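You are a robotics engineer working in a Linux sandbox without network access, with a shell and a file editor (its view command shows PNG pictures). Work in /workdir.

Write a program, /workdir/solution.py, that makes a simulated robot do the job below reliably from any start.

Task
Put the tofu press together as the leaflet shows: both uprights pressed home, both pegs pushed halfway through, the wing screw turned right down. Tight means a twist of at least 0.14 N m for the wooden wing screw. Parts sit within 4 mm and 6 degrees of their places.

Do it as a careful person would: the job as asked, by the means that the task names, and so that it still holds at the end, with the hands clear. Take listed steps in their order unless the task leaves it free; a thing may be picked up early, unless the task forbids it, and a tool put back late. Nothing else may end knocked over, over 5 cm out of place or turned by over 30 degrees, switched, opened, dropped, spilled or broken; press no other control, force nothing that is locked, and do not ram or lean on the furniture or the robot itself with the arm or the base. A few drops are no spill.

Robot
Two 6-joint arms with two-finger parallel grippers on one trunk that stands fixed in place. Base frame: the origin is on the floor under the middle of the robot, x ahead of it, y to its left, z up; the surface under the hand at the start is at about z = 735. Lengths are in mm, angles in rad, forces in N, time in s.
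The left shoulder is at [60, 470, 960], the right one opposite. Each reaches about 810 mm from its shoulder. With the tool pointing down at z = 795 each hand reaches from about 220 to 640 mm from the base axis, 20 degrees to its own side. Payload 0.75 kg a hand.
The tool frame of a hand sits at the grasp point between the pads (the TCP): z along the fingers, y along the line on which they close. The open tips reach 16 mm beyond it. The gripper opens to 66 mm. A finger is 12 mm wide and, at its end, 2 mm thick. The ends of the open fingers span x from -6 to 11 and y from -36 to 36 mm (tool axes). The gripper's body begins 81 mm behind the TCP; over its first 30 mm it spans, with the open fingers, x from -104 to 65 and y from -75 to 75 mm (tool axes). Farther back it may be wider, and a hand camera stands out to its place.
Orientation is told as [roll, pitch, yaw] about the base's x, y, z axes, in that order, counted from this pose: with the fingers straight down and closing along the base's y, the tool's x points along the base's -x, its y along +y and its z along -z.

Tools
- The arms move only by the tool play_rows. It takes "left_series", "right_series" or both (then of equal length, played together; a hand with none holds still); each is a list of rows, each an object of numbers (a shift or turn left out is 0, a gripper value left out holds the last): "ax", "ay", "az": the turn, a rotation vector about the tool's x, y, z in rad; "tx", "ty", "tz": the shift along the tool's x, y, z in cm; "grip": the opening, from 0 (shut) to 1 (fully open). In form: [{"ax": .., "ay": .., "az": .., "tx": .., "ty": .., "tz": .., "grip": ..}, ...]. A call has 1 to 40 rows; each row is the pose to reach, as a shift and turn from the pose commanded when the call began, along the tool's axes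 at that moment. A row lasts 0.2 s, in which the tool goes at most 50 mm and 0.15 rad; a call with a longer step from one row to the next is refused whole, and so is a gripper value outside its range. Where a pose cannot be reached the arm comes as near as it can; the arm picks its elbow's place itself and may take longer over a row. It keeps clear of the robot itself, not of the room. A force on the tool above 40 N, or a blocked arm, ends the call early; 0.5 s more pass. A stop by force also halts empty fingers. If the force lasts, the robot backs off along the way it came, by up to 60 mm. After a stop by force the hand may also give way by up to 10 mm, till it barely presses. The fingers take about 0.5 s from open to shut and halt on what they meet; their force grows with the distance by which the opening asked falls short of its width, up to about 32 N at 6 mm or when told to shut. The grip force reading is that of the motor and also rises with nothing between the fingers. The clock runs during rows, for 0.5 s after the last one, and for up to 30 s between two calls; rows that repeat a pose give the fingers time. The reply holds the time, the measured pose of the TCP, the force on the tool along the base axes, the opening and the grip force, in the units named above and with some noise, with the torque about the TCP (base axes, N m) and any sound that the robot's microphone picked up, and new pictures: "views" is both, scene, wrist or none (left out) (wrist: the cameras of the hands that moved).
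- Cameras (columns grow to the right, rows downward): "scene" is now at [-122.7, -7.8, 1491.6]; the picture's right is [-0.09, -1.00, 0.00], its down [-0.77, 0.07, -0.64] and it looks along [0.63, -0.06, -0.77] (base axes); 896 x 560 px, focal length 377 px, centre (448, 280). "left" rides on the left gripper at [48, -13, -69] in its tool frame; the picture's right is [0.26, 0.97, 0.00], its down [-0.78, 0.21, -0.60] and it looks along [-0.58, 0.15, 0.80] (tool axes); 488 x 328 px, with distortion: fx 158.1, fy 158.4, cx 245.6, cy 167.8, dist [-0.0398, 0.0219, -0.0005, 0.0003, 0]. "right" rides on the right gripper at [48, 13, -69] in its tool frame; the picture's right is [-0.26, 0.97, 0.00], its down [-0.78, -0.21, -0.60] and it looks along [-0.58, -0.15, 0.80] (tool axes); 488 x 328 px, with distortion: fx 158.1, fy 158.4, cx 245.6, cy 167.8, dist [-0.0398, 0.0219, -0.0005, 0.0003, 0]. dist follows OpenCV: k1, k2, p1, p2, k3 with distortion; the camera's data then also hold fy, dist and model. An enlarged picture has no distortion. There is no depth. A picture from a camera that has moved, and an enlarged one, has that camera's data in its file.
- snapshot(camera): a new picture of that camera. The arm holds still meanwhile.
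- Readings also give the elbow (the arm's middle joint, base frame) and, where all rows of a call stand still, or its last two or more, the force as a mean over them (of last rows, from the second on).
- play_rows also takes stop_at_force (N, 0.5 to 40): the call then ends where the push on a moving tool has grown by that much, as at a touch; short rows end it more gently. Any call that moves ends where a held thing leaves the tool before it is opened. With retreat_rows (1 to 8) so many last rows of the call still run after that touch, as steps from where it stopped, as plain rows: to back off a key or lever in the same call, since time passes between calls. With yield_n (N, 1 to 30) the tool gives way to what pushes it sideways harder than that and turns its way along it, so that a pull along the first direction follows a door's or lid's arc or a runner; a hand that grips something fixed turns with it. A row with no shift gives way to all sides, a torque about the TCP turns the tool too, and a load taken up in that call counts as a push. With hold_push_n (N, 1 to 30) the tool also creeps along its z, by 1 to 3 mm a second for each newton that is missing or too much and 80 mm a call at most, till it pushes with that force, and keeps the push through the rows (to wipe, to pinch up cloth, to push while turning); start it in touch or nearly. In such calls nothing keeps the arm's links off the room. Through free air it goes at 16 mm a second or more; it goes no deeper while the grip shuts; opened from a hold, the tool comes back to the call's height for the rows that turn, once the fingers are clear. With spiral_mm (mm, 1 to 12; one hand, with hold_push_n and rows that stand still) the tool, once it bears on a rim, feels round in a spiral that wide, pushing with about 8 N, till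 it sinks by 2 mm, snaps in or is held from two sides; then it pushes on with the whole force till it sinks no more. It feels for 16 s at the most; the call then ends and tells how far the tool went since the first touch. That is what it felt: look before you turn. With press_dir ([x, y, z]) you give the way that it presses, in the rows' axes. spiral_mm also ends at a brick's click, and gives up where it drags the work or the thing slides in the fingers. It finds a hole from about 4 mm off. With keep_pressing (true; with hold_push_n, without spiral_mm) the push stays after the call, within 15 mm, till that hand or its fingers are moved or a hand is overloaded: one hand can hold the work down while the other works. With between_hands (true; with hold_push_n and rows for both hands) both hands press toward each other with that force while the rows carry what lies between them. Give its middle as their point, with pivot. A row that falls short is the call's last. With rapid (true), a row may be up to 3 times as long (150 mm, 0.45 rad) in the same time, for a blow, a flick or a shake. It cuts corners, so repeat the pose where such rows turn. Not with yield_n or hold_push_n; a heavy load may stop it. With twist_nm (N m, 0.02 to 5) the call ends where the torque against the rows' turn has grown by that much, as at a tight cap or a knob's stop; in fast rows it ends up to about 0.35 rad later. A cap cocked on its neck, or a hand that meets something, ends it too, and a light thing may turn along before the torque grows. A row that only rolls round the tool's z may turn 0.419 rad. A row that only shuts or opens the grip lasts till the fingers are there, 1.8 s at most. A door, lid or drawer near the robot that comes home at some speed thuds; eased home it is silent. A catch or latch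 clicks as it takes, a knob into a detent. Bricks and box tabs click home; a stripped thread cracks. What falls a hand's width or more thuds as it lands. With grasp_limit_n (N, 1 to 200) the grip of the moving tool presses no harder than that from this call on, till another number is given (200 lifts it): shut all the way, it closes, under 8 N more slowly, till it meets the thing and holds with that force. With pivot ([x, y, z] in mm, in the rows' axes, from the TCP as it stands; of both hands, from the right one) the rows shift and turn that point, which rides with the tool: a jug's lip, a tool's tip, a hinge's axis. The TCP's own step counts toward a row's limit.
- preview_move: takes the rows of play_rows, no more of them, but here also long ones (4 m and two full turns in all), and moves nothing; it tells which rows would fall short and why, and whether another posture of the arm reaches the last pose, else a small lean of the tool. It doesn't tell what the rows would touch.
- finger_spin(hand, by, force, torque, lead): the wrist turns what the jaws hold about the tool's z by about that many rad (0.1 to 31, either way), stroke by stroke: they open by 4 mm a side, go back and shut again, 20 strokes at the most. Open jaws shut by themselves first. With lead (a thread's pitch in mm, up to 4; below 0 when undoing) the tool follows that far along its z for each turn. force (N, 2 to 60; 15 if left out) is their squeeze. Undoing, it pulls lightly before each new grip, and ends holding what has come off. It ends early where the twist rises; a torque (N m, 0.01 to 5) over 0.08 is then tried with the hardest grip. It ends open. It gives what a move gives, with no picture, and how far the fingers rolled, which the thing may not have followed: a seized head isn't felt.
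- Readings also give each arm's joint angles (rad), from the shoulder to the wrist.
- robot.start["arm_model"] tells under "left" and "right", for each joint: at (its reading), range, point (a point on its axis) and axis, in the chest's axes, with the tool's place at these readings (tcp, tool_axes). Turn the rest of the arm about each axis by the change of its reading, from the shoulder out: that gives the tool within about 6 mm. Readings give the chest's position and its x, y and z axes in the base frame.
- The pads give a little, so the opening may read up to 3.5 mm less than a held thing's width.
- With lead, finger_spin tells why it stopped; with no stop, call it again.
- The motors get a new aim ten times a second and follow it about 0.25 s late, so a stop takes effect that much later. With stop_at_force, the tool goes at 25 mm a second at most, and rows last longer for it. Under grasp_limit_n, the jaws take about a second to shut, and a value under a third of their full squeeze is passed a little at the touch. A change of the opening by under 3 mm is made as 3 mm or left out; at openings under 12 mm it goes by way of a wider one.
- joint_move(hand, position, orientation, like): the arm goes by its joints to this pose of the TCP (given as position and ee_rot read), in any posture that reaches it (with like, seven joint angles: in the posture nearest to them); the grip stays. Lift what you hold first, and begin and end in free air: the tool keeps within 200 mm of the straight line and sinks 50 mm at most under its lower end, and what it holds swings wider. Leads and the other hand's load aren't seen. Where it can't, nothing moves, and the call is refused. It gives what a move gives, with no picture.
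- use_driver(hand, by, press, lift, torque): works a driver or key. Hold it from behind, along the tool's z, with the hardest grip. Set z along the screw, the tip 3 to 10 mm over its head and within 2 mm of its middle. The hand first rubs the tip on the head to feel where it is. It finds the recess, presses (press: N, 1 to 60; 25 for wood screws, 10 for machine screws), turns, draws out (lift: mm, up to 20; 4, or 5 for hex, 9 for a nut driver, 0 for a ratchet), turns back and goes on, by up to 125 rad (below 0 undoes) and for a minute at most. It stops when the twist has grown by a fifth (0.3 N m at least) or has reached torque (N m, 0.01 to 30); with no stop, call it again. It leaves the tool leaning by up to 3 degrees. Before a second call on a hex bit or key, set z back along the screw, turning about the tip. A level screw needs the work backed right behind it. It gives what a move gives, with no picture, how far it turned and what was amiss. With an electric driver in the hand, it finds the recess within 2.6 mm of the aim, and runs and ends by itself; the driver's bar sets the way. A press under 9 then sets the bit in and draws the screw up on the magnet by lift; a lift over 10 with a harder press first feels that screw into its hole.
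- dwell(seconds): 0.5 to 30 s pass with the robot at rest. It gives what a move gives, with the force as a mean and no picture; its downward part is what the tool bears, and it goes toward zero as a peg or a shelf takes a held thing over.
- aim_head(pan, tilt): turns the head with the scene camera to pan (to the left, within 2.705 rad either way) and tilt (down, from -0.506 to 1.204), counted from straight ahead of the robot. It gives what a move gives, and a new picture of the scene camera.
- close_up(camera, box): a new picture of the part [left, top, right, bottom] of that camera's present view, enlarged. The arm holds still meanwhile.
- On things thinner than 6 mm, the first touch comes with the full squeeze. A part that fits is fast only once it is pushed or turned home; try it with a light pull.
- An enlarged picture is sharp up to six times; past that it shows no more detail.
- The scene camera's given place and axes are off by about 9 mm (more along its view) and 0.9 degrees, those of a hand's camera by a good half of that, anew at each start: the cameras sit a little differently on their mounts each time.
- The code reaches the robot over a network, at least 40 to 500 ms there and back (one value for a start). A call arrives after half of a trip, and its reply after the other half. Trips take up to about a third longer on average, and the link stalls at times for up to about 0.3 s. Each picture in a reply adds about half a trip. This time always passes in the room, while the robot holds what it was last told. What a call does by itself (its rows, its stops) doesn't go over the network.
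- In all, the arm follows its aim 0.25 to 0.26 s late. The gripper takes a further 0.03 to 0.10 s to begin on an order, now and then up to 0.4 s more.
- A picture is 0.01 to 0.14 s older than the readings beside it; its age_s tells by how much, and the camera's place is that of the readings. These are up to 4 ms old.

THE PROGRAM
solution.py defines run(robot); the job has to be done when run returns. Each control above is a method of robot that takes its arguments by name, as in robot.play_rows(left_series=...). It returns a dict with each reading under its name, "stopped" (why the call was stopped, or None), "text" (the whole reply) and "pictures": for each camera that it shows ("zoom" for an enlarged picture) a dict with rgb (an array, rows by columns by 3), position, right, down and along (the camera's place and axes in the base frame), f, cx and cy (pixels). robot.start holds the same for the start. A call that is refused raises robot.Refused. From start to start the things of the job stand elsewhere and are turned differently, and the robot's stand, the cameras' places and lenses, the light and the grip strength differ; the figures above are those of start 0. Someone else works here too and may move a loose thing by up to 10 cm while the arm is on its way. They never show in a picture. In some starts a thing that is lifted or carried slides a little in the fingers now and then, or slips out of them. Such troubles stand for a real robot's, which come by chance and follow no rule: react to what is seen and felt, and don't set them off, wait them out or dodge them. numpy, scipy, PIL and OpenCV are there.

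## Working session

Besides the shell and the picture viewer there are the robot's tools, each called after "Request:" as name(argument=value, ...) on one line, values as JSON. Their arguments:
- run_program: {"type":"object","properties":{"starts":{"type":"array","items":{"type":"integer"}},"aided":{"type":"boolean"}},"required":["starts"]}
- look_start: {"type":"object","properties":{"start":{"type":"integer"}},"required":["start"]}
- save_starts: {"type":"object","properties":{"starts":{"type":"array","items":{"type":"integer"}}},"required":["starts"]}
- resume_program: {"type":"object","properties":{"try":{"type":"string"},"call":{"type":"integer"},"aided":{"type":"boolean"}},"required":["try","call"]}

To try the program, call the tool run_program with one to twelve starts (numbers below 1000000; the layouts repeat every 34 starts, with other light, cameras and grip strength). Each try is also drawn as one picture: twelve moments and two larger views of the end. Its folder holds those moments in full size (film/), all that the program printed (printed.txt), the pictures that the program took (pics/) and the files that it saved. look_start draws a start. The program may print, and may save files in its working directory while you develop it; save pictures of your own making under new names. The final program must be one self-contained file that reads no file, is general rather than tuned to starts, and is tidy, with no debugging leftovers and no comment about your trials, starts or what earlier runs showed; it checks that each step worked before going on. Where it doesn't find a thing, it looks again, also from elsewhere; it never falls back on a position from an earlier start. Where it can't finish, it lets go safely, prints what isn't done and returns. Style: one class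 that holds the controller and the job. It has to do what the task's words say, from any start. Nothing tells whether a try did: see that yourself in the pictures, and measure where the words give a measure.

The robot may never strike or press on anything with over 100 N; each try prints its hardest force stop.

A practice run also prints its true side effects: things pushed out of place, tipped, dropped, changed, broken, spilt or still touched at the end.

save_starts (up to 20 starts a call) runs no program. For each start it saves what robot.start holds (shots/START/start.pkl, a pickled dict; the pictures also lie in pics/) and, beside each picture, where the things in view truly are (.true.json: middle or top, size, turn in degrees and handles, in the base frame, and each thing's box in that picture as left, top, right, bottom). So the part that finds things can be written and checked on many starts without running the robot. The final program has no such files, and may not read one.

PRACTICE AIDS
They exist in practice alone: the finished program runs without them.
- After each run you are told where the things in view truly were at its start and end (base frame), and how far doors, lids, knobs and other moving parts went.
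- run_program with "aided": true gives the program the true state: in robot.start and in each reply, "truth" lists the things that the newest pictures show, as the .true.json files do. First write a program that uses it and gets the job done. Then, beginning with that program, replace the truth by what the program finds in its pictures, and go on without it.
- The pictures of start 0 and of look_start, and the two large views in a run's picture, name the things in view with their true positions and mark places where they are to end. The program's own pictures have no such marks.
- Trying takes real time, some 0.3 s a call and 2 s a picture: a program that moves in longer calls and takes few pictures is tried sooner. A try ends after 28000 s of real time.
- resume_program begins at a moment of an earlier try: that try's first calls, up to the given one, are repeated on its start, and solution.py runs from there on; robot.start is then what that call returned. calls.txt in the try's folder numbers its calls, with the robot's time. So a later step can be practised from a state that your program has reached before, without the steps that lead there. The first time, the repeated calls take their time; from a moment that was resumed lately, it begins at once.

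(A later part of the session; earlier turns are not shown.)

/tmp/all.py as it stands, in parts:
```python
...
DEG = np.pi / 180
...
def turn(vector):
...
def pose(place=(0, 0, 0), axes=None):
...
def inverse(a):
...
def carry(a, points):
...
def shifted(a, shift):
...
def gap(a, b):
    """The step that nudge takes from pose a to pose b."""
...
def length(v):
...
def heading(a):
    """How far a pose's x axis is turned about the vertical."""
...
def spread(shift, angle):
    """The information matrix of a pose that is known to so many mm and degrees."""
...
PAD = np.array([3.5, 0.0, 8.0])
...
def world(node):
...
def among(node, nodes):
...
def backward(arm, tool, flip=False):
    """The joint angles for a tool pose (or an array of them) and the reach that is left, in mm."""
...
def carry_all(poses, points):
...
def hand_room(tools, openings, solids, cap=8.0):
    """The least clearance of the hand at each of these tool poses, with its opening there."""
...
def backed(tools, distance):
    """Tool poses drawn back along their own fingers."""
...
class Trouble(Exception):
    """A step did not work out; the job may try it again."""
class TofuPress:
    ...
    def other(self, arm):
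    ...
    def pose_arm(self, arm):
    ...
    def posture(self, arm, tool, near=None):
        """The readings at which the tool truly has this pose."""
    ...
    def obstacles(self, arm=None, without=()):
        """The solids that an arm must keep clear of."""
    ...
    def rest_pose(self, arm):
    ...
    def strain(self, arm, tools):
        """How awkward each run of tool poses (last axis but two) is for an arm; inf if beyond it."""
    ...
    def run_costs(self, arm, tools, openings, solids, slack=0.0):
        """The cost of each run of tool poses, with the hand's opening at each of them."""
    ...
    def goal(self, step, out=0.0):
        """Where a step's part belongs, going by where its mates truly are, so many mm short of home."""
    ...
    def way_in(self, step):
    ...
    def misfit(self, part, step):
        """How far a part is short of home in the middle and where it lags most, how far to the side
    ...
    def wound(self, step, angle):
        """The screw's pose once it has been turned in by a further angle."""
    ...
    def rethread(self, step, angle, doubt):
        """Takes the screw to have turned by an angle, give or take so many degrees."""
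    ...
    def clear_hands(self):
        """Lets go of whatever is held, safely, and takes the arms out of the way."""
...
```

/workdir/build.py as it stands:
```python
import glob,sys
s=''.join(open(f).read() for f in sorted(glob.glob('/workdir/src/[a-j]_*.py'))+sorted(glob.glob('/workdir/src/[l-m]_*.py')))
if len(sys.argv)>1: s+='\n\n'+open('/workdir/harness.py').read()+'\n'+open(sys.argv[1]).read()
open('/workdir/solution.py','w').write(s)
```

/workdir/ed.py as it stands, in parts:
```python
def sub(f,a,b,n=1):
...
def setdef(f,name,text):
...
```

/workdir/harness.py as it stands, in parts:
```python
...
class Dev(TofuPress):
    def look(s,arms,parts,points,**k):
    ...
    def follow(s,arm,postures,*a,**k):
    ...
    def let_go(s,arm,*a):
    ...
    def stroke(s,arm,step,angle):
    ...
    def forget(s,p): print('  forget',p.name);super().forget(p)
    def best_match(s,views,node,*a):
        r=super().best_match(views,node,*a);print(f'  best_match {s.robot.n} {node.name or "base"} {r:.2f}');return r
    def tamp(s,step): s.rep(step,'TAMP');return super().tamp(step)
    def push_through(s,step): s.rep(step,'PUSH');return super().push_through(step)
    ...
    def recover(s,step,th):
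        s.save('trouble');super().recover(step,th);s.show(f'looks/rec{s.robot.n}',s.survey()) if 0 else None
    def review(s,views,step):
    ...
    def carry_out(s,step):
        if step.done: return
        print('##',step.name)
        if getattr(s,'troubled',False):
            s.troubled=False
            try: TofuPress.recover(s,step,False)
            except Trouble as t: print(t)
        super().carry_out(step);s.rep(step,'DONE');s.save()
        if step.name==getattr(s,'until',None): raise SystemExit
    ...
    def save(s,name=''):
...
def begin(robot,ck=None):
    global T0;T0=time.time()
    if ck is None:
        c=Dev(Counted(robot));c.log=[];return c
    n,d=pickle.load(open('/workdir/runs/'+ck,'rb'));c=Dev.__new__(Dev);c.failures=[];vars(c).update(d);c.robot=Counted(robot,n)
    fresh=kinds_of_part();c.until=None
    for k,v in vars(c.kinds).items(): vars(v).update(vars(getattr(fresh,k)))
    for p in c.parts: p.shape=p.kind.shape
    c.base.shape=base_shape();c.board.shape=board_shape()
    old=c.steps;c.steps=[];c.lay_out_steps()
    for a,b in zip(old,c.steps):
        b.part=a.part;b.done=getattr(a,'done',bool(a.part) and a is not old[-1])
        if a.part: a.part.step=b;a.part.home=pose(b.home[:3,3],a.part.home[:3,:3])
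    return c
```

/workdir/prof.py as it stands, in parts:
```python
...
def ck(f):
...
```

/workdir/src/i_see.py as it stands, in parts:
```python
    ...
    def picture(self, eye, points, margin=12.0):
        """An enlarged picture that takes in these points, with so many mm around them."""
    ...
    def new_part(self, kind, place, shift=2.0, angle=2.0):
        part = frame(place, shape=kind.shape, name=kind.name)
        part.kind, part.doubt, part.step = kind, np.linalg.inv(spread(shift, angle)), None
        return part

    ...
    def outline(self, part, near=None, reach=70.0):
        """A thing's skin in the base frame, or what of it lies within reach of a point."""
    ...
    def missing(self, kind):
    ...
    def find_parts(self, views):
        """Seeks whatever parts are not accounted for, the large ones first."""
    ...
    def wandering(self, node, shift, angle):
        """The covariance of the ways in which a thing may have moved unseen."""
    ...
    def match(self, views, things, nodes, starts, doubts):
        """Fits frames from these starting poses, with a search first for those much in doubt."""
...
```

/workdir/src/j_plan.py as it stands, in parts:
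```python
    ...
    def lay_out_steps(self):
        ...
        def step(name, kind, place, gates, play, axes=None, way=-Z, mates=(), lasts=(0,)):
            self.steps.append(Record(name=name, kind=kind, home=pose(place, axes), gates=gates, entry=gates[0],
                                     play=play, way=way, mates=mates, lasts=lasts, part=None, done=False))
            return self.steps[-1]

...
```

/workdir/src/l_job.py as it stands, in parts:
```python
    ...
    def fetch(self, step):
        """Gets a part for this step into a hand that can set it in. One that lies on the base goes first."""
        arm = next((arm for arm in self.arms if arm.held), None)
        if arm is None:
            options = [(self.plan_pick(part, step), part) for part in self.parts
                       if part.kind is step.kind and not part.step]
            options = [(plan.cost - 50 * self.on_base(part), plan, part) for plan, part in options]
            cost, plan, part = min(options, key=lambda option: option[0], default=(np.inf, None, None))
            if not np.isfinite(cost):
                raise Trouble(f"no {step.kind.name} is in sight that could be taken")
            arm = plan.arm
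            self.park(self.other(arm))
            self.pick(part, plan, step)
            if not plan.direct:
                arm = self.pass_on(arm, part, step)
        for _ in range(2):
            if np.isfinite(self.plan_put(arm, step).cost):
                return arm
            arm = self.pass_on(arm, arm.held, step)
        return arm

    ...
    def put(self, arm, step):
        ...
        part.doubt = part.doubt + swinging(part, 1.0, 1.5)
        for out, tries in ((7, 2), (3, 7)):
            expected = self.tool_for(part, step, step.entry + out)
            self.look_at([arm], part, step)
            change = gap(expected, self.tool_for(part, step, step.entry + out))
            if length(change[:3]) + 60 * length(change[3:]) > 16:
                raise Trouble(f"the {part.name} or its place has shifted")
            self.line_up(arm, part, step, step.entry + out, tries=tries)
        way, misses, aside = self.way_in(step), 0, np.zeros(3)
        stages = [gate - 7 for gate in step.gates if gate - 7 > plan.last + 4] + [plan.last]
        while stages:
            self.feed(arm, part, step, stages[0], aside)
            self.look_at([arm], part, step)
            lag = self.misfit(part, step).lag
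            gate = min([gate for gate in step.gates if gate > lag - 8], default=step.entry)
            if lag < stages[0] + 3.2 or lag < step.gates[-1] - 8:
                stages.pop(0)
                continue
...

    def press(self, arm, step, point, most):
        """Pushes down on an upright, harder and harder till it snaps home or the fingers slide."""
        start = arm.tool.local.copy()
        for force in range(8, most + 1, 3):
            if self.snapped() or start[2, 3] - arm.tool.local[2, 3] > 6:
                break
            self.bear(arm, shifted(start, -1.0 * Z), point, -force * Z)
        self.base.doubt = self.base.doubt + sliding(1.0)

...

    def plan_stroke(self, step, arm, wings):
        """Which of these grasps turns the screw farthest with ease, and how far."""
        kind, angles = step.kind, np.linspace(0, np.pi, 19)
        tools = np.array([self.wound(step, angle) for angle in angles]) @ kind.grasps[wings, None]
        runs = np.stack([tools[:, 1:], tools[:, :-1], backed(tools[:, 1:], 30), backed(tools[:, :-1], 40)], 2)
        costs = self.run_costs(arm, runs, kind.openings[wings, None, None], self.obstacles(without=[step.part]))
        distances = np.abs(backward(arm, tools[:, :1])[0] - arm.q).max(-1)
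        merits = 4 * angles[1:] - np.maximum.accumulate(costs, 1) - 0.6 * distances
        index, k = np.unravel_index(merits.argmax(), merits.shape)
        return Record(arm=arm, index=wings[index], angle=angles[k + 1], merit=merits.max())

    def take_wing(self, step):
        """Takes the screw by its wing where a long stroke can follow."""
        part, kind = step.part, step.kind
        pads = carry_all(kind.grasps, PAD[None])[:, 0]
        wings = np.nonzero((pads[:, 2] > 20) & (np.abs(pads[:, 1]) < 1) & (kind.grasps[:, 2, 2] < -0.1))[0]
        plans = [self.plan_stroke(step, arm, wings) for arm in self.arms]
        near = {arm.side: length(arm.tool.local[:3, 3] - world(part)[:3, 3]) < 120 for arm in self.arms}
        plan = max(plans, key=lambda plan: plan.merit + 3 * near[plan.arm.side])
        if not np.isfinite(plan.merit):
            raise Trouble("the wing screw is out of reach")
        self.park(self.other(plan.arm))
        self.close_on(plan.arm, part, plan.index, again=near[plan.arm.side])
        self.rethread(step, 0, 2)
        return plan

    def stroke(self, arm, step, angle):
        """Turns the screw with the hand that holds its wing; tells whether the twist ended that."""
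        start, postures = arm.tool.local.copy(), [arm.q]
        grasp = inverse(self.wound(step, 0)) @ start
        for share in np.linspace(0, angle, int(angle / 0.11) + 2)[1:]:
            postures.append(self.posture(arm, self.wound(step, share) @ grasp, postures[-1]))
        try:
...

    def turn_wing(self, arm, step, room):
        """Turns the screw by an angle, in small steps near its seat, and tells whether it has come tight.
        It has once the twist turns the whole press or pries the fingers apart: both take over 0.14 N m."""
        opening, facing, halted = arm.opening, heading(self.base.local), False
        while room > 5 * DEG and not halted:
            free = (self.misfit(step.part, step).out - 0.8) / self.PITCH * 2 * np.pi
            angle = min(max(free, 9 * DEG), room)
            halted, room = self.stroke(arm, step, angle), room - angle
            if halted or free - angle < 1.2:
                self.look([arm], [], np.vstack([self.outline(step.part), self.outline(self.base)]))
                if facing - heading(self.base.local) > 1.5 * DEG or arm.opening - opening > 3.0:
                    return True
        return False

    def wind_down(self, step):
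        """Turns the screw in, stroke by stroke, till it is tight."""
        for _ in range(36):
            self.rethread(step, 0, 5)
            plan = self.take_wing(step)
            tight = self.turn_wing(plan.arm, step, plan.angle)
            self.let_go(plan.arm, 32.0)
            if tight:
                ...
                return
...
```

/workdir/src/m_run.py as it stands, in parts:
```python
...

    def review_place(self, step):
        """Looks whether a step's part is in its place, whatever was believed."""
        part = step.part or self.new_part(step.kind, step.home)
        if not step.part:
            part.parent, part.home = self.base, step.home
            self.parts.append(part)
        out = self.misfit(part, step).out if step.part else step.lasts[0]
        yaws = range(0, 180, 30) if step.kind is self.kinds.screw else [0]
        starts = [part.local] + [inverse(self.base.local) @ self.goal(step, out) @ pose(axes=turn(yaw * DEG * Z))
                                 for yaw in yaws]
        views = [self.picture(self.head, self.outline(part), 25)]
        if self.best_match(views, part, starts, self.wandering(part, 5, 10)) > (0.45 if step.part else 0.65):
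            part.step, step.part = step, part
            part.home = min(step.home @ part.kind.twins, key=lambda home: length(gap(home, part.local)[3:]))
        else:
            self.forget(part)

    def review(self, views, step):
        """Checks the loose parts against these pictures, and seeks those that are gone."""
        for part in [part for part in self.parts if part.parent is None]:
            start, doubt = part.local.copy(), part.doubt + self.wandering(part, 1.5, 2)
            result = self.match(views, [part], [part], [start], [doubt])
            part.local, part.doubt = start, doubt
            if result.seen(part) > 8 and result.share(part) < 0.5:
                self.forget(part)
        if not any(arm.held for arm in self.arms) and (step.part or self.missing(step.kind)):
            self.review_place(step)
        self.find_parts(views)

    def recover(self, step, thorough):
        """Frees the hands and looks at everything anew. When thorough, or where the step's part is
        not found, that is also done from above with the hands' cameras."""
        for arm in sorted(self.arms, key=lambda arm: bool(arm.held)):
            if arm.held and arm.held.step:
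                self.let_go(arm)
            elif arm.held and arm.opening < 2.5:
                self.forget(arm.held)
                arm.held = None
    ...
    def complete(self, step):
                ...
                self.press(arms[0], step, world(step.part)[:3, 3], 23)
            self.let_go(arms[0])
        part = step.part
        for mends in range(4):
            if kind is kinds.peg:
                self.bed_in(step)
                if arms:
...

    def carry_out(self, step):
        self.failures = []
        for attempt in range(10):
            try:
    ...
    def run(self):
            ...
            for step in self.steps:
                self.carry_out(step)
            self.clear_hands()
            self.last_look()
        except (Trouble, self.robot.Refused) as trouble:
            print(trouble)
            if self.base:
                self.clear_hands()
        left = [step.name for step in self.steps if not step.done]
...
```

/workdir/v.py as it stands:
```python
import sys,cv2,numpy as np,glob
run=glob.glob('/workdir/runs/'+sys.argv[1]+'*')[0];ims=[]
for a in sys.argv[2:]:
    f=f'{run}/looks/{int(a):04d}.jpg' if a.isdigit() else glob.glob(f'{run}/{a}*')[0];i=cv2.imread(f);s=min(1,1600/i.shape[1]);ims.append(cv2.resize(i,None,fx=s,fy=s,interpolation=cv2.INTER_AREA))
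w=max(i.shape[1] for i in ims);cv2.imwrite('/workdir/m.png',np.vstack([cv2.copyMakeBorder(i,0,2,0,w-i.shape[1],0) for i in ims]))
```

```bash
cd /workdir; python3 build.py; cat dev.py; grep -v look runs/028_start114/printed.txt | awk '/## wing screw/{f=1} f' | cut -c1-200 | sed -n '121,175p'; ls runs/028_start114 | head -80 | tr '\n' ' '; cat offplan.py; cat tab.txt | head -40
```

```text
import glob,pickle,json,sys,time
_src=''.join(open(f).read() for f in sorted(glob.glob('/workdir/src/[a-m]_*.py')));open('/tmp/all.py','w').write(_src)
exec(compile(_src,'/tmp/all.py','exec'))
np.set_printoptions(precision=2,suppress=True,linewidth=170)
def draw(view,things,blockers=None,scale=1,res=None):
    im=cv2.resize(view.rgb[...,::-1].copy(),None,fx=scale,fy=scale,interpolation=cv2.INTER_CUBIC)
    S=solids_of(blockers if blockers is not None else things)
    for t in things:
        if view.eye.name not in getattr(t,'seen_by',(view.eye.name,)): continue
        g=visible_edges(view,t,S)
        if not len(g.pixels): continue
        find_edges(g,1.5)
        for p,o,s,sc,w in zip(g.pixels,g.offset,g.strength,g.scale,g.weight):
            c=(0,255,0) if s>0 and abs(o)<max(1,.5*sc) else (0,0,255) if s>0 else (255,0,255)
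            if w<.3: c=(255,255,0)
            cv2.circle(im,tuple(np.round(((p+.5)*scale-.5)*16).astype(int)),16,c,-1,cv2.LINE_AA,4)
    return im
def tile(ims,cols,out='/workdir/m.png'):
    w=max(i.shape[1] for i in ims);h=max(i.shape[0] for i in ims)
    M=np.zeros((h*((len(ims)+cols-1)//cols),w*cols,3),np.uint8)
    for k,i in enumerate(ims): M[(k//cols)*h:(k//cols)*h+i.shape[0],(k%cols)*w:(k%cols)*w+i.shape[1]]=i
    cv2.imwrite(out,M)
def ortho(view,O,U,V,ur,vr,s=5,grid=10):
    u=np.arange(ur[0],ur[1],1/s);v=np.arange(vr[0],vr[1],1/s)
    P=np.array(O)+u[None,:,None]*np.array(U)+v[:,None,None]*np.array(V)
    px=project(view,P)[0].astype(np.float32)
    im=cv2.remap(view.rgb[...,::-1].copy(),px,None,cv2.INTER_CUBIC);ov=im.copy()
    for a in range(int(np.ceil(ur[0]/grid))*grid,int(ur[1]),grid):
        x=int(round((a-ur[0])*s));cv2.line(ov,(x,0),(x,len(v)),(255,255,255));cv2.putText(im,str(a),(x-8,10),0,.33,(0,255,255))
    for a in range(int(np.ceil(vr[0]/grid))*grid,int(vr[1]),grid):
        y=int(round((a-vr[0])*s));cv2.line(ov,(0,y),(len(u),y),(255,255,255));cv2.putText(im,str(a),(0,y+3),0,.33,(0,255,255))
    return cv2.addWeighted(im,.75,ov,.25,0)
  grasp 1275 left w54.0 gap 53.1 F26.3 tilt 50
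  stroke 1276 10 halted False out 6.7 head 103 base -0.2 Tz 0.28 gap 53.1
  grasp 1290 right w15.0 gap 13.0 F25.9 tilt 70
  stroke 1291 10 halted False out 6.5 head 96 base -0.2 Tz 0.27 gap 12.9
  settle 1301 x2 False tol 2.0 miss 2.6
  settle 1307 x4 True tol 1.0 miss 0.8
  grasp 1308 left w15.0 gap 12.9 F25.8 tilt 70
  stroke 1309 40 halted False out 6.0 head 56 base -0.1 Tz 0.22 gap 12.9
  grasp 1317 left w15.0 gap 13.0 F26.0 tilt 50
  stroke 1318 30 halted False out 5.6 head 27 base -0.2 Tz 0.22 gap 12.9
  grasp 1325 left w15.0 gap 13.0 F25.9 tilt 50
  stroke 1326 10 halted False out 5.2 head 16 base -0.3 Tz 0.23 gap 12.9
  grasp 1340 right w54.0 gap 53.1 F26.5 tilt 70
  stroke 1341 10 halted False out 5.1 head 8 base -0.2 Tz 0.26 gap 53.1
wing screw: the wing screw is out of reach
== ck 1343 trouble t=2377.1 real=4666
  best_match 1348 base 0.91
  best_match 1349 wing screw 0.90
== ck 1350 wind t=2388.2 real=4698
  settle 1356 x2 False tol 2.0 miss 3.1
  settle 1361 x3 True tol 1.0 miss 0.5
  grasp 1362 left w54.0 gap 52.9 F26.3 tilt 70
  stroke 1363 40 halted False out 4.8 head -33 base -0.2 Tz 0.27 gap 52.9
  settle 1372 x4 True tol 1.3 miss 0.9
  grasp 1373 left w54.0 gap 53.1 F25.1 tilt 50
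  stroke 1374 40 halted False out 4.4 head -70 base -0.2 Tz 0.21 gap 53.1
  settle 1389 x4 False tol 1.0 miss 1.5
  grasp 1390 right w15.0 gap 12.9 F26.0 tilt 70
  stroke 1391 10 halted False out 4.3 head -82 base -0.2 Tz 0.26 gap 12.9
wing screw: the wing screw is out of reach
== ck 1393 trouble t=2475.8 real=4880
  best_match 1398 base 0.91
  best_match 1399 wing screw 0.75
== ck 1400 wind t=2487.0 real=4910
wing screw: the wing screw is out of reach
== ck 1400 trouble t=2487.0 real=4910
  best_match 1402 base 0.90
  best_match 1403 wing screw 0.81
  best_match 1409 wing screw 0.80
  best_match 1417 wing screw 0.78
== ck 1420 wind t=2521.1 real=4981
wing screw: the wing screw is out of reach
== ck 1420 trouble t=2521.1 real=4981
  best_match 1422 base 0.89
  best_match 1423 wing screw 0.82
== ck 1424 wind t=2521.1 real=4994
wing screw: the wing screw is out of reach
== ck 1424 trouble t=2521.1 real=4994
  best_match 1426 base 0.90
  best_match 1427 wing screw 0.80
== ck 1428 wind t=2521.1 real=5007
wing screw: the wing screw is out of reach
== ck 1428 trouble t=2521.1 real=5007
  best_match 1430 base 0.91
  best_match 1431 wing screw 0.84
calls.txt ck_116.pkl ck_1217.pkl ck_1224.pkl ck_130.pkl ck_1343.pkl ck_1350.pkl ck_1393.pkl ck_1400.pkl ck_1420.pkl ck_1424.pkl ck_1428.pkl ck_1432.pkl ck_1452.pkl ck_1456.pkl ck_170.pkl ck_206.pkl ck_246.pkl ck_260.pkl ck_291.pkl ck_34.pkl ck_346.pkl ck_350.pkl ck_352.pkl ck_368.pkl ck_370.pkl ck_372.pkl ck_374.pkl ck_393.pkl ck_406.pkl ck_444.pkl ck_461.pkl ck_47.pkl ck_495.pkl ck_525.pkl ck_555.pkl ck_571.pkl ck_602.pkl ck_632.pkl ck_666.pkl ck_681.pkl ck_747.pkl ck_75.pkl ck_759.pkl ck_784.pkl ck_90.pkl film film.png looks pics printed.txt solution.py exec(open('/workdir/dev.py').read())
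def truth(s):
    th=[]
    for c in ['scene','left','right']:
        for t in json.load(open(f'/workdir/shots/{s}/pics/000_{c}.true.json'))['things']:
            if not any(u['name']==t['name'] and u['centre']==t['centre'] for u in th): th.append(t)
    return th
_K=kinds_of_part();kinds_of_part=lambda:_K
def setup(s):
    st=pickle.load(open(f'/workdir/shots/{s}/start.pkl','rb'));c=TofuPress(Record(start=st));th=truth(s)
    b=[t for t in th if t['name']=='long mould side'];B=[max(t['centre'][0] for t in b)-85,b[0]['centre'][1]-300,771]
    c.base=frame(pose(B),shape=base_shape());c.board=frame(pose(),c.base,board_shape());c.table=frame(pose(),c.base,table_shape());k=c.kinds
    stowed = [(k.long, pose((x, 300, 9))) for x in (30, 85)]+[(k.short, pose((x, 300, 6), turn(np.pi*X))) for x in (-30, -85)]+[(k.peg, pose((-155, y, -10), turn(np.pi / 2 * Y))) for y in (-200, -255)]
    c.parts=[c.new_part(a,c.base.local@p) for a,p in stowed]
    N={'press upright':k.upright,'pressing plate':k.plate,'pressure block':k.block,'press beam':k.beam,'wooden wing screw':k.screw}
    for t in th:
        if t['name'] in N:
            R=turn((t['yaw']+90)*DEG*Z)
            if t['tilt']: R=R@turn(t['tilt']*DEG*Y)
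            if t['name']=='press upright' and t['tilt']: R=turn(t['yaw']*DEG*Z)@turn(t['tilt']*DEG*Y)@turn(np.pi/2*Z)
            c.parts.append(c.new_part(N[t['name']],pose(t['centre'],R)))
    for a in c.arms: a.q=backward(a,c.rest_pose(a))[0];c.pose_arm(a)
    c.lay_out_steps();return c,B
if __name__=='__main__':
  for s in map(int,sys.argv[1:]):
    c,B=setup(s);t0=time.time();o=f'{s} {B[:2]}'
    for st in c.steps:
        ps=[p for p in c.parts if p.kind is st.kind and not p.step]
        if not ps: o+=' ?';continue
        plans=[(c.plan_pick(p,st),p) for p in ps];pl,p=min(plans,key=lambda a:a[0].cost)
        k=p.kind;g=k.grasps[pl.index];v=c.values(p,st)[pl.arm.side][pl.index]
        tilt=np.arccos(-(world(p)@g)[2,2])/DEG
        o+=f" | {st.name[:9]} {pl.arm.side[0]}{pl.cost:.0f} w{k.widths[pl.index]:.0f} t{tilt:.0f}"+('L' if abs(pl.lean[1,2])>.01 else '')
        if not pl.direct:
            l0=p.local;p.local=inverse(g);p.parent=pl.arm.tool;p.width=k.widths[pl.index];p.opening=k.openings[pl.index]
            try:
                m=c.plan_meeting(pl.arm,p,st);o+=f" H{m.cost:.0f} w{k.widths[m.index]:.0f}"+('' if np.isfinite(c.values(p,st)[c.other(pl.arm).side][m.index]) else ' BRIDGE')
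            except Trouble: o+=' NOMEET'
            p.parent=None
        p.local=c.goal(st);p.home=st.home;p.step=st;st.part=p
    print(o,round(time.time()-t0),flush=True)
long mould side
   0 [625.0, 220.0, 780.0] -90.0 0 [170.0, 10.0, 66.0] [747.0, 813.0] {}
   0 [570.0, 220.0, 780.0] -90.0 0 [170.0, 10.0, 66.0] [747.0, 813.0] {}
   1 [625.0, 320.0, 780.0] -90.0 0 [170.0, 10.0, 66.0] [747.0, 813.0] {}
   1 [570.0, 320.0, 780.0] -90.0 0 [170.0, 10.0, 66.0] [747.0, 813.0] {}
   2 [575.0, 270.0, 780.0] -90.0 0 [170.0, 10.0, 66.0] [747.0, 813.0] {}
   2 [520.0, 270.0, 780.0] -90.0 0 [170.0, 10.0, 66.0] [747.0, 813.0] {}
   3 [625.0, 220.0, 780.0] -90.0 0 [170.0, 10.0, 66.0] [747.0, 813.0] {}
   3 [570.0, 220.0, 780.0] -90.0 0 [170.0, 10.0, 66.0] [747.0, 813.0] {}
   4 [575.0, 270.0, 780.0] -90.0 0 [170.0, 10.0, 66.0] [747.0, 813.0] {}
   4 [520.0, 270.0, 780.0] -90.0 0 [170.0, 10.0, 66.0] [747.0, 813.0] {}
   5 [575.0, 270.0, 780.0] -90.0 0 [170.0, 10.0, 66.0] [747.0, 813.0] {}
   5 [520.0, 270.0, 780.0] -90.0 0 [170.0, 10.0, 66.0] [747.0, 813.0] {}
   6 [575.0, 270.0, 780.0] -90.0 0 [170.0, 10.0, 66.0] [747.0, 813.0] {}
   6 [520.0, 270.0, 780.0] -90.0 0 [170.0, 10.0, 66.0] [747.0, 813.0] {}
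   7 [675.0, 270.0, 780.0] -90.0 0 [170.0, 10.0, 66.0] [747.0, 813.0] {}
   7 [620.0, 270.0, 780.0] -90.0 0 [170.0, 10.0, 66.0] [747.0, 813.0] {}
   8 [575.0, 270.0, 780.0] -90.0 0 [170.0, 10.0, 66.0] [747.0, 813.0] {}
   8 [520.0, 270.0, 780.0] -90.0 0 [170.0, 10.0, 66.0] [747.0, 813.0] {}
   9 [575.0, 270.0, 780.0] -90.0 0 [170.0, 10.0, 66.0] [747.0, 813.0] {}
   9 [520.0, 270.0, 780.0] -90.0 0 [170.0, 10.0, 66.0] [747.0, 813.0] {}
   10 [675.0, 220.0, 780.0] -90.0 0 [170.0, 10.0, 66.0] [747.0, 813.0] {}
   10 [620.0, 220.0, 780.0] -90.0 0 [170.0, 10.0, 66.0] [747.0, 813.0] {}
   11 [625.0, 270.0, 780.0] -90.0 0 [170.0, 10.0, 66.0] [747.0, 813.0] {}
   11 [570.0, 270.0, 780.0] -90.0 0 [170.0, 10.0, 66.0] [747.0, 813.0] {}
   12 [675.0, 320.0, 780.0] -90.0 0 [170.0, 10.0, 66.0] [747.0, 813.0] {}
   12 [620.0, 320.0, 780.0] -90.0 0 [170.0, 10.0, 66.0] [747.0, 813.0] {}
   13 [625.0, 220.0, 780.0] -90.0 0 [170.0, 10.0, 66.0] [747.0, 813.0] {}
   13 [570.0, 220.0, 780.0] -90.0 0 [170.0, 10.0, 66.0] [747.0, 813.0] {}
   14 [625.0, 220.0, 780.0] -90.0 0 [170.0, 10.0, 66.0] [747.0, 813.0] {}
   14 [570.0, 220.0, 780.0] -90.0 0 [170.0, 10.0, 66.0] [747.0, 813.0] {}
   15 [525.0, 270.0, 780.0] -90.0 0 [170.0, 10.0, 66.0] [747.0, 813.0] {}
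   15 [470.0, 270.0, 780.0] -90.0 0 [170.0, 10.0, 66.0] [747.0, 813.0] {}
   16 [575.0, 320.0, 780.0] -90.0 0 [170.0, 10.0, 66.0] [747.0, 813.0] {}
   16 [520.0, 320.0, 780.0] -90.0 0 [170.0, 10.0, 66.0] [747.0, 813.0] {}
   17 [575.0, 270.0, 780.0] -90.0 0 [170.0, 10.0, 66.0] [747.0, 813.0] {}
   17 [520.0, 270.0, 780.0] -90.0 0 [170.0, 10.0, 66.0] [747.0, 813.0] {}
   18 [575.0, 270.0, 780.0] -90.0 0 [170.0, 10.0, 66.0] [747.0, 813.0] {}
   18 [520.0, 270.0, 780.0] -90.0 0 [170.0, 10.0, 66.0] [747.0, 813.0] {}
   19 [575.0, 320.0, 780.0] -90.0 0 [170.0, 10.0, 66.0] [747.0, 813.0] {}
```

```bash
cd /workdir; cat > w1.py <<'E'
exec(open('/workdir/prof.py').read().split("if __name__")[0])
c=ck('028_start114/ck_1420.pkl');st=c.steps[-1];k=st.kind;part=st.part
print(c.base.local[:3,3],[ (a.shoulder,a.fore,length(a.upper),a.hand) for a in c.arms],c.arms[0].limits)
pads = carry_all(k.grasps, PAD[None])[:, 0]
solids=c.obstacles(without=[part])
for dy in (0,-50,-100):
 for a in c.arms: a.shoulder=a.shoulder-[0,dy,0]
 for out in (0,):
  for name,sel in (('mid15',(pads[:,2]>20)&(abs(pads[:,1])<1)&(k.widths<20)),('off15',(pads[:,2]>20)&(abs(pads[:,1])>1)),('54',k.widths>50),('collar',k.widths==28)):
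    sel=np.nonzero(sel&(k.grasps[:,2,2]<-0.1))[0]
    for arm in c.arms:
      o=''
      for h in range(0,-180,-10):
        P=pose(c.goal(st,out)[:3,3],turn(h*DEG*Z))
        T=P@k.grasps[sel];runs=np.stack([T,backed(T,30),backed(T,40)],1)
        s=c.strain(arm,runs);r=hand_room(runs,k.openings[sel,None],solids).min(1)
        ok=np.isfinite(s)
        o+=f' {ok.sum():2d}/{(ok&(r>0.3)).sum():<2d}'
      print(dy,name[:5].ljust(5),arm.side[0],o)
 for a in c.arms: a.shoulder=a.shoulder+[0,dy,0]
E
python3 w1.py
```

```text
[591.13   5.29 771.25] [(array([ 60., 470., 960.]), 299.96013068406273, 305.8640832526708, 199.72075505565263), (array([  60., -470.,  960.]), 300.0140996686656, 305.8930202029131, 199.737277442144)] [[-3.05  3.05]
 [-1.82  1.22]
 [ 0.03  3.11]
 [-3.05  3.05]
 [-1.83  2.2 ]
 [-3.05  3.05]]
0 mid15 l   0/0   0/0   0/0   0/0   0/0   0/0   0/0   0/0   0/0   7/7   8/8  10/10 10/10  2/2  10/8  10/6   8/3   7/1 
0 mid15 r   0/0   6/0   8/3   9/5   8/6   2/2   9/9   8/8   8/8   2/2   0/0   0/0   0/0   0/0   0/0   0/0   0/0   0/0 
0 off15 l   0/0   0/0   0/0   0/0   0/0   0/0   0/0   0/0   0/0  14/14 18/18 18/18 20/20  3/3  19/15 18/10 18/7  14/3 
0 off15 r   0/0  10/3  16/5  18/9  14/10  5/5  18/18 18/18 14/14  6/6   0/0   0/0   0/0   0/0   0/0   0/0   0/0   0/0 
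0 54    l   7/7   8/8  10/10 10/10  2/2  10/7  10/6   8/3   7/1   0/0   0/0   0/0   0/0   0/0   0/0   0/0   0/0   0/0 
0 54    r   2/2   0/0   0/0   0/0   0/0   0/0   0/0   0/0   0/0   0/0   6/0   8/3   9/5   8/5   2/2   9/9   8/8   8/8 
0 colla l   9/0   1/0   1/0   1/0   0/0   1/0   1/0   1/0   9/0  17/0  19/0  25/0  27/0  22/0  27/0  25/0  19/0  17/0 
0 colla r   8/0  13/0  18/0  20/0  23/0  23/0  21/0  20/0  17/0   8/0   5/0   1/0   1/0   1/0   0/0   1/0   1/0   1/0 
-50 mid15 l   0/0   0/0   0/0   0/0   0/0   0/0   0/0   0/0   0/0   0/0   3/3   6/6   8/8   1/1   7/5   8/4   6/1   0/0 
-50 mid15 r   5/0   9/3  10/5  11/7  12/10  3/3   9/9  11/11 10/10 10/10  7/7   0/0   0/0   0/0   0/0   0/0   0/0   0/0 
-50 off15 l   0/0   0/0   0/0   0/0   0/0   0/0   0/0   0/0   0/0   0/0   6/6  14/14 14/14  5/5  12/8  14/6  12/3   3/0 
-50 off15 r   9/3  18/6  21/10 22/13 22/18  5/5  18/18 22/22 21/21 18/18 13/13  0/0   0/0   0/0   0/0   0/0   0/0   0/0 
-50 54    l   0/0   3/3   6/6   8/8   1/1   7/4   8/4   6/1   0/0   0/0   0/0   0/0   0/0   0/0   0/0   0/0   0/0   0/0 
-50 54    r  10/10  7/7   0/0   0/0   0/0   0/0   0/0   0/0   0/0   5/0   9/3  10/5  11/7  12/9   3/3   9/9  11/11 10/10
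-50 colla l   1/0   0/0   1/0   1/0   0/0   1/0   1/0   1/0   0/0   6/0   8/0  14/0  15/0  17/0  22/0  10/0  14/0   7/0 
-50 colla r  15/0  21/0  30/0  30/0  30/0  27/0  29/0  28/0  30/0  21/0  16/0   9/0   1/0   1/0   0/0   1/0   1/0   9/0 
-100 mid15 l   0/0   0/0   0/0   0/0   0/0   0/0   0/0   0/0   0/0   0/0   0/0   0/0   0/0   2/2   2/0   3/0   0/0   0/0 
-100 mid15 r  10/4  11/5  12/7  12/8  13/11  6/6   8/8  13/13 12/12 12/12 11/11  9/9   0/0   0/0   0/0   0/0   0/0   0/0 
-100 off15 l   0/0   0/0   0/0   0/0   0/0   0/0   0/0   0/0   0/0   0/0   0/0   0/0   6/6   4/4   4/2   6/2   0/0   0/0 
-100 off15 r  18/6  22/10 25/14 26/17 26/22 13/13 18/18 26/26 26/26 23/23 22/22 18/18  0/0   0/0   0/0   0/0   0/0   0/0 
-100 54    l   0/0   0/0   0/0   0/0   2/2   2/0   3/0   0/0   0/0   0/0   0/0   0/0   0/0   0/0   0/0   0/0   0/0   0/0 
-100 54    r  12/12 11/11  9/9   0/0   0/0   0/0   0/0   0/0   0/0  10/4  11/5  12/7  12/8  13/10  6/6   8/8  13/13 12/12
-100 colla l   0/0   0/0   0/0   0/0   0/0   0/0   0/0   0/0   0/0   0/0   0/0   0/0   0/0   0/0   0/0   0/0   0/0   0/0 
-100 colla r  23/0  31/0  37/0  38/0  28/0  31/0  36/0  28/0  36/0  36/0  28/0  23/0  11/0   4/0   0/0   1/0   7/0  12/0 
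```

```bash
cd /workdir; python3 v.py 028_start114 1306 1360 2>/dev/null || ls runs/028_start114/looks | tail -30 | tr '\n' ' '
```

```text
1337.jpg 1349.jpg 1350.jpg 1354.jpg 1358.jpg 1368.jpg 1382.jpg 1385.jpg 1399.jpg 1400.jpg 1403.jpg 1406.jpg 1409.jpg 1414.jpg 1417.jpg 1420.jpg 1423.jpg 1424.jpg 1427.jpg 1428.jpg 1431.jpg 1432.jpg 1435.jpg 1438.jpg 1441.jpg 1446.jpg 1449.jpg 1452.jpg 1455.jpg 1456.jpg 
```

```bash
cd /workdir; cp -r src /tmp/src_bak2; cat > /tmp/e1.py <<'E'
from ed import *
setdef('l','plan_stroke','''
    def skewed(self, grasps, angle):
        """Grasps of the screw with the hand set an angle ahead of its wing."""
        return pose(axes=turn(-angle * Z)) @ grasps

    def plan_stroke(self, step, arm, wings, ahead):
        """Which of these grasps turns the screw farthest with ease, and how far."""
        kind, angles = step.kind, np.linspace(0, np.pi, 37)
        tools = np.array([self.wound(step, angle) for angle in angles]) @ self.skewed(kind.grasps[wings, None], ahead)
        runs = np.stack([tools[:, 1:], tools[:, :-1], backed(tools[:, 1:], 30), backed(tools[:, :-1], 40)], 2)
        openings = kind.openings[wings, None, None] + 30 * ahead
        costs = self.run_costs(arm, runs, openings, self.obstacles(without=[step.part]))
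        distances = np.abs(backward(arm, tools[:, :1])[0] - arm.q).max(-1)
        merits = 4 * angles[1:] - np.maximum.accumulate(costs, 1) - 0.6 * distances - 6 * ahead
        merits -= 8 * np.maximum(25 * DEG - angles[1:], 0)
        index, k = np.unravel_index(merits.argmax(), merits.shape)
        return Record(arm=arm, index=wings[index], ahead=ahead, angle=angles[k + 1], merit=merits.max())
''')
setdef('l','take_wing','''
    def take_wing(self, step):
        """Takes the screw by its wing where a long stroke can follow. Fingers that shut on the wing's
        flat sides may be set a little ahead of it: they bring it round as they close."""
        part, kind = step.part, step.kind
        pads = carry_all(kind.grasps, PAD[None])[:, 0]
        wings = np.nonzero((pads[:, 2] > 20) & (np.abs(pads[:, 1]) < 1) & (kind.grasps[:, 2, 2] < -0.1))[0]
        flats = wings[kind.widths[wings] < 20]
        choices = [(wings, 0.0)] + [(flats, angle * DEG) for angle in (8, 16, 24)]
        plans = [self.plan_stroke(step, arm, *choice) for arm in self.arms for choice in choices]
        near = {arm.side: length(arm.tool.local[:3, 3] - world(part)[:3, 3]) < 120 for arm in self.arms}
        plan = max(plans, key=lambda plan: plan.merit + 3 * near[plan.arm.side])
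        if not np.isfinite(plan.merit):
            raise Trouble("the wing screw is out of reach")
        self.park(self.other(plan.arm))
        grasp = kind.grasps[plan.index]
        lean = inverse(grasp) @ self.skewed(grasp, plan.ahead)
        self.close_on(plan.arm, part, plan.index, lean, again=near[plan.arm.side])
        self.rethread(step, plan.ahead, 2 + 0.5 * plan.ahead / DEG)
        return plan
''')
setdef('l','turn_wing','''
    def turn_wing(self, arm, step, room):
        """Turns the screw by an angle, in small steps near its seat, and tells whether it has come tight.
        It has once the torque reads well above the joints' friction, or turns the whole press, or pries
        the fingers apart: each of these takes more than 0.14 N m."""
        opening, facing, halted, twist = arm.opening, heading(self.base.local), False, 0.0
        while room > 3 * DEG and not halted:
            free = (self.misfit(step.part, step).out - 0.8) / self.PITCH * 2 * np.pi
            angle = min(max(free, (9 if twist < 0.28 else 5) * DEG), room)
            halted, room, twist = self.stroke(arm, step, angle), room - angle, arm.torque[2]
            if halted or free - angle < 1.2:
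                if twist > 0.65 or arm.opening - opening > 3.0:
                    return True
                self.look([arm], [], np.vstack([self.outline(step.part), self.outline(self.base)]))
                if facing - heading(self.base.local) > 1.5 * DEG:
                    return True
        return False
''')
sub('l','for _ in range(36):','for _ in range(70):')
sub('l','''            if not np.isfinite(cost):
                raise Trouble(f"no {step.kind.name} is in sight''','''            if not np.isfinite(cost):
                for _, _, part in options:
                    self.forget(part)
                raise Trouble(f"no {step.kind.name} is in sight''')
sub('l','''        way, misses, aside = self.way_in(step), 0, np.zeros(3)
''','''        way, misses, aside, step.begun = self.way_in(step), 0, np.zeros(3), True
''')
sub('j','part=None, done=False))','part=None, begun=False,\n                                     done=False))')
sub('i','part.kind, part.doubt, part.step = kind, np.linalg.inv(spread(shift, angle)), None','part.kind, part.doubt, part.step, part.merit = kind, np.linalg.inv(spread(shift, angle)), None, 1.0')
sub('l','''    def press(self, arm, step, point, most):''','''    def follow_fall(self, arm, step):
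        """Finds a part that was let go of above its place: it may have dropped home, or have stuck."""
        part, out = step.part, self.misfit(step.part, step).out
        points = np.vstack([self.outline(part), carry(self.goal(step), part.shape.skin)])
        views = [self.picture(eye, points) for eye in (arm.eye, self.head)]
        starts = [inverse(self.base.local) @ self.goal(step, share * out) @ inverse(step.home) @ part.home
                  for share in (0, 0.5, 1)]
        self.best_match(views, part, starts, np.linalg.inv(spread(np.array([1.0, 1.0, 2.0]), 2.0)))

    def press(self, arm, step, point, most):''')
sub('m','''            self.let_go(arms[0])
        part = step.part
''','''            self.let_go(arms[0])
            if kind in (kinds.short, kinds.plate) and self.misfit(step.part, step).out > 4:
                self.follow_fall(arms[0], step)
        part = step.part
'''.replace('kind in (kinds.short, kinds.plate)','among(kind, (kinds.short, kinds.plate))'))
setdef('m','review_place','''
    def review_place(self, step):
        """Looks whether a step's part is in its place, whatever was believed."""
        part = step.part or self.new_part(step.kind, step.home)
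        if not step.part:
            part.parent, part.home = self.base, step.home
            self.parts.append(part)
        outs = {step.lasts[0], self.misfit(part, step).out if step.part else step.lasts[-1]}
        yaws = range(0, 180, 30) if step.kind is self.kinds.screw else [0]
        starts = [part.local] + [inverse(self.base.local) @ self.goal(step, out) @ pose(axes=turn(yaw * DEG * Z))
                                 for yaw in yaws for out in outs]
        views = [self.picture(self.head, self.outline(part), 25)]
        if self.best_match(views, part, starts, self.wandering(part, 5, 10)) > (0.45 if step.part else 0.7):
            part.step, step.part = step, part
            part.home = min(step.home @ part.kind.twins, key=lambda home: length(gap(home, part.local)[3:]))
        else:
            self.forget(part)
''')
setdef('m','review','''
    def review(self, views, step):
        """Checks the loose parts against these pictures, and seeks those that are gone. One that was
        on its way in and is found nowhere else for certain may have dropped into its place."""
        for part in [part for part in self.parts if part.parent is None]:
            start, doubt = part.local.copy(), part.doubt + self.wandering(part, 1.5, 2)
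            result = self.match(views, [part], [part], [start], [doubt])
            part.local, part.doubt = start, doubt
            if result.seen(part) > 8 and result.share(part) < 0.5:
                self.forget(part)
        empty_handed = not any(arm.held for arm in self.arms)
        if empty_handed and step.part:
            self.review_place(step)
        self.find_parts(views)
        doubtful = [part for part in self.parts if part.kind is step.kind and not part.step and part.merit < 0.55]
        if empty_handed and step.begun and not step.part and (doubtful or self.missing(step.kind)):
            self.review_place(step)
            if self.missing(step.kind) < 0:
                self.forget(min(doubtful, key=lambda part: part.merit))
''')
sub('m','''                self.carry_out(step)
            self.clear_hands()
''','''                self.carry_out(step)
            self.clear_hands()
            for step in self.steps:
                if step.kind is self.kinds.peg:
                    self.carry_out(step)
            self.clear_hands()
''')
sub('m','''        self.failures = []
        for attempt''','''        self.failures, step.done = [], False
        for attempt''')
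sub('harness.py','''        if step.done: return
''','''        if step.done and not s.steps[-1].done: return
''')
sub('harness.py','''        s.save('trouble');super()''','''        s.ntr=getattr(s,'ntr',0)+1;s.save('trouble')
        if s.ntr>9 or time.time()-T0>5000: print('CAP');raise SystemExit
        super()''')
sub('harness.py',"b.part=a.part;","b.part=a.part;b.begun=getattr(a,'begun',False);")
sub('harness.py',"for p in c.parts: p.shape=p.kind.shape","for p in c.parts: p.shape=p.kind.shape;p.merit=getattr(p,'merit',1)")
sub('harness.py',"    def tamp(s,step)","    def take_wing(s,step):\n        p=super().take_wing(step)\n        if p.ahead: print(f'  ahead {p.ahead/DEG:.0f}')\n        return p\n    def tamp(s,step)")
E
PYTHONPATH=. python3 /tmp/e1.py; grep -n "def among" -A3 src/*.py
cat > w2.py <<'E'
exec(open('/workdir/prof.py').read().split("if __name__")[0])
c=ck('028_start114/ck_1420.pkl');st=c.steps[-1];k=st.kind;part=st.part
def close_on(arm,part,index,lean,again):
    arm.q=c.posture(arm,world(part)@k.grasps[index]@lean);c.pose_arm(arm)
def park(arm): arm.q=backward(arm,c.rest_pose(arm))[0];c.pose_arm(arm)
c.close_on=close_on;c.park=park
b0=c.base.local.copy()
for dx,dy in ((0,15),(0,-5),(0,-35),(0,-85),(-50,15),(-100,-35)):
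    c.base.local=shifted(b0,(dx,dy,0));c.board.local=c.base.local.copy()
    part.local=inverse(c.base.local)@c.goal(st,4);o='';t=time.time();n=0
    for a in c.arms: park(a)
    while c.misfit(part,st).out>-1.2:
        try: p=c.take_wing(st)
        except Trouble: o+=' FAIL';break
        c.rethread(st,p.angle,2);p.arm.q=c.posture(p.arm,backed(world(part)@k.grasps[p.index],30));c.pose_arm(p.arm);n+=1
        o+=f' {p.arm.side[0]}{k.widths[p.index]:.0f}t{np.arccos(-k.grasps[p.index][2,2])/DEG:.0f}:{p.ahead/DEG:.0f}+{p.angle/DEG:.0f}'
    print(dx,dy,o,f'{(time.time()-t)/n:.1f}s')
E
python3 w2.py
```

```text
src/d_vision.py:22:def among(node, nodes):
src/d_vision.py-23-    return any(node is other for other in nodes)
src/d_vision.py-24-
src/d_vision.py-25-
0 15  l54t50:0+75 l15t50:16+75 l15t50:0+5 l54t70:0+45 l54t50:0+35 l15t50:24+65 l15t50:0+5 l15t50:0+5 l54t70:0+45 0.9s
0 -5  l54t70:0+30 l54t50:0+35 l15t70:24+30 l15t50:0+35 l15t50:0+10 r54t70:0+10 r15t50:24+60 l15t50:24+55 l15t50:0+5 r54t70:0+15 r15t50:24+55 0.9s
0 -35  r15t50:8+80 r15t70:0+5 l15t80:8+25 r54t50:0+50 r15t50:16+75 r15t70:0+5 r15t70:0+5 r54t50:0+85 r15t50:8+80 0.8s
0 -85  r15t50:0+105 r54t40:0+75 r15t50:0+105 r54t40:0+75 r15t50:0+105 0.9s
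-50 15  l54t50:0+95 l15t40:0+80 l54t50:0+100 l15t40:0+80 l54t50:0+100 1.0s
-100 -35  r15t40:0+100 r54t40:0+90 r15t40:0+90 r54t40:0+90 r15t40:0+90 1.1s
```

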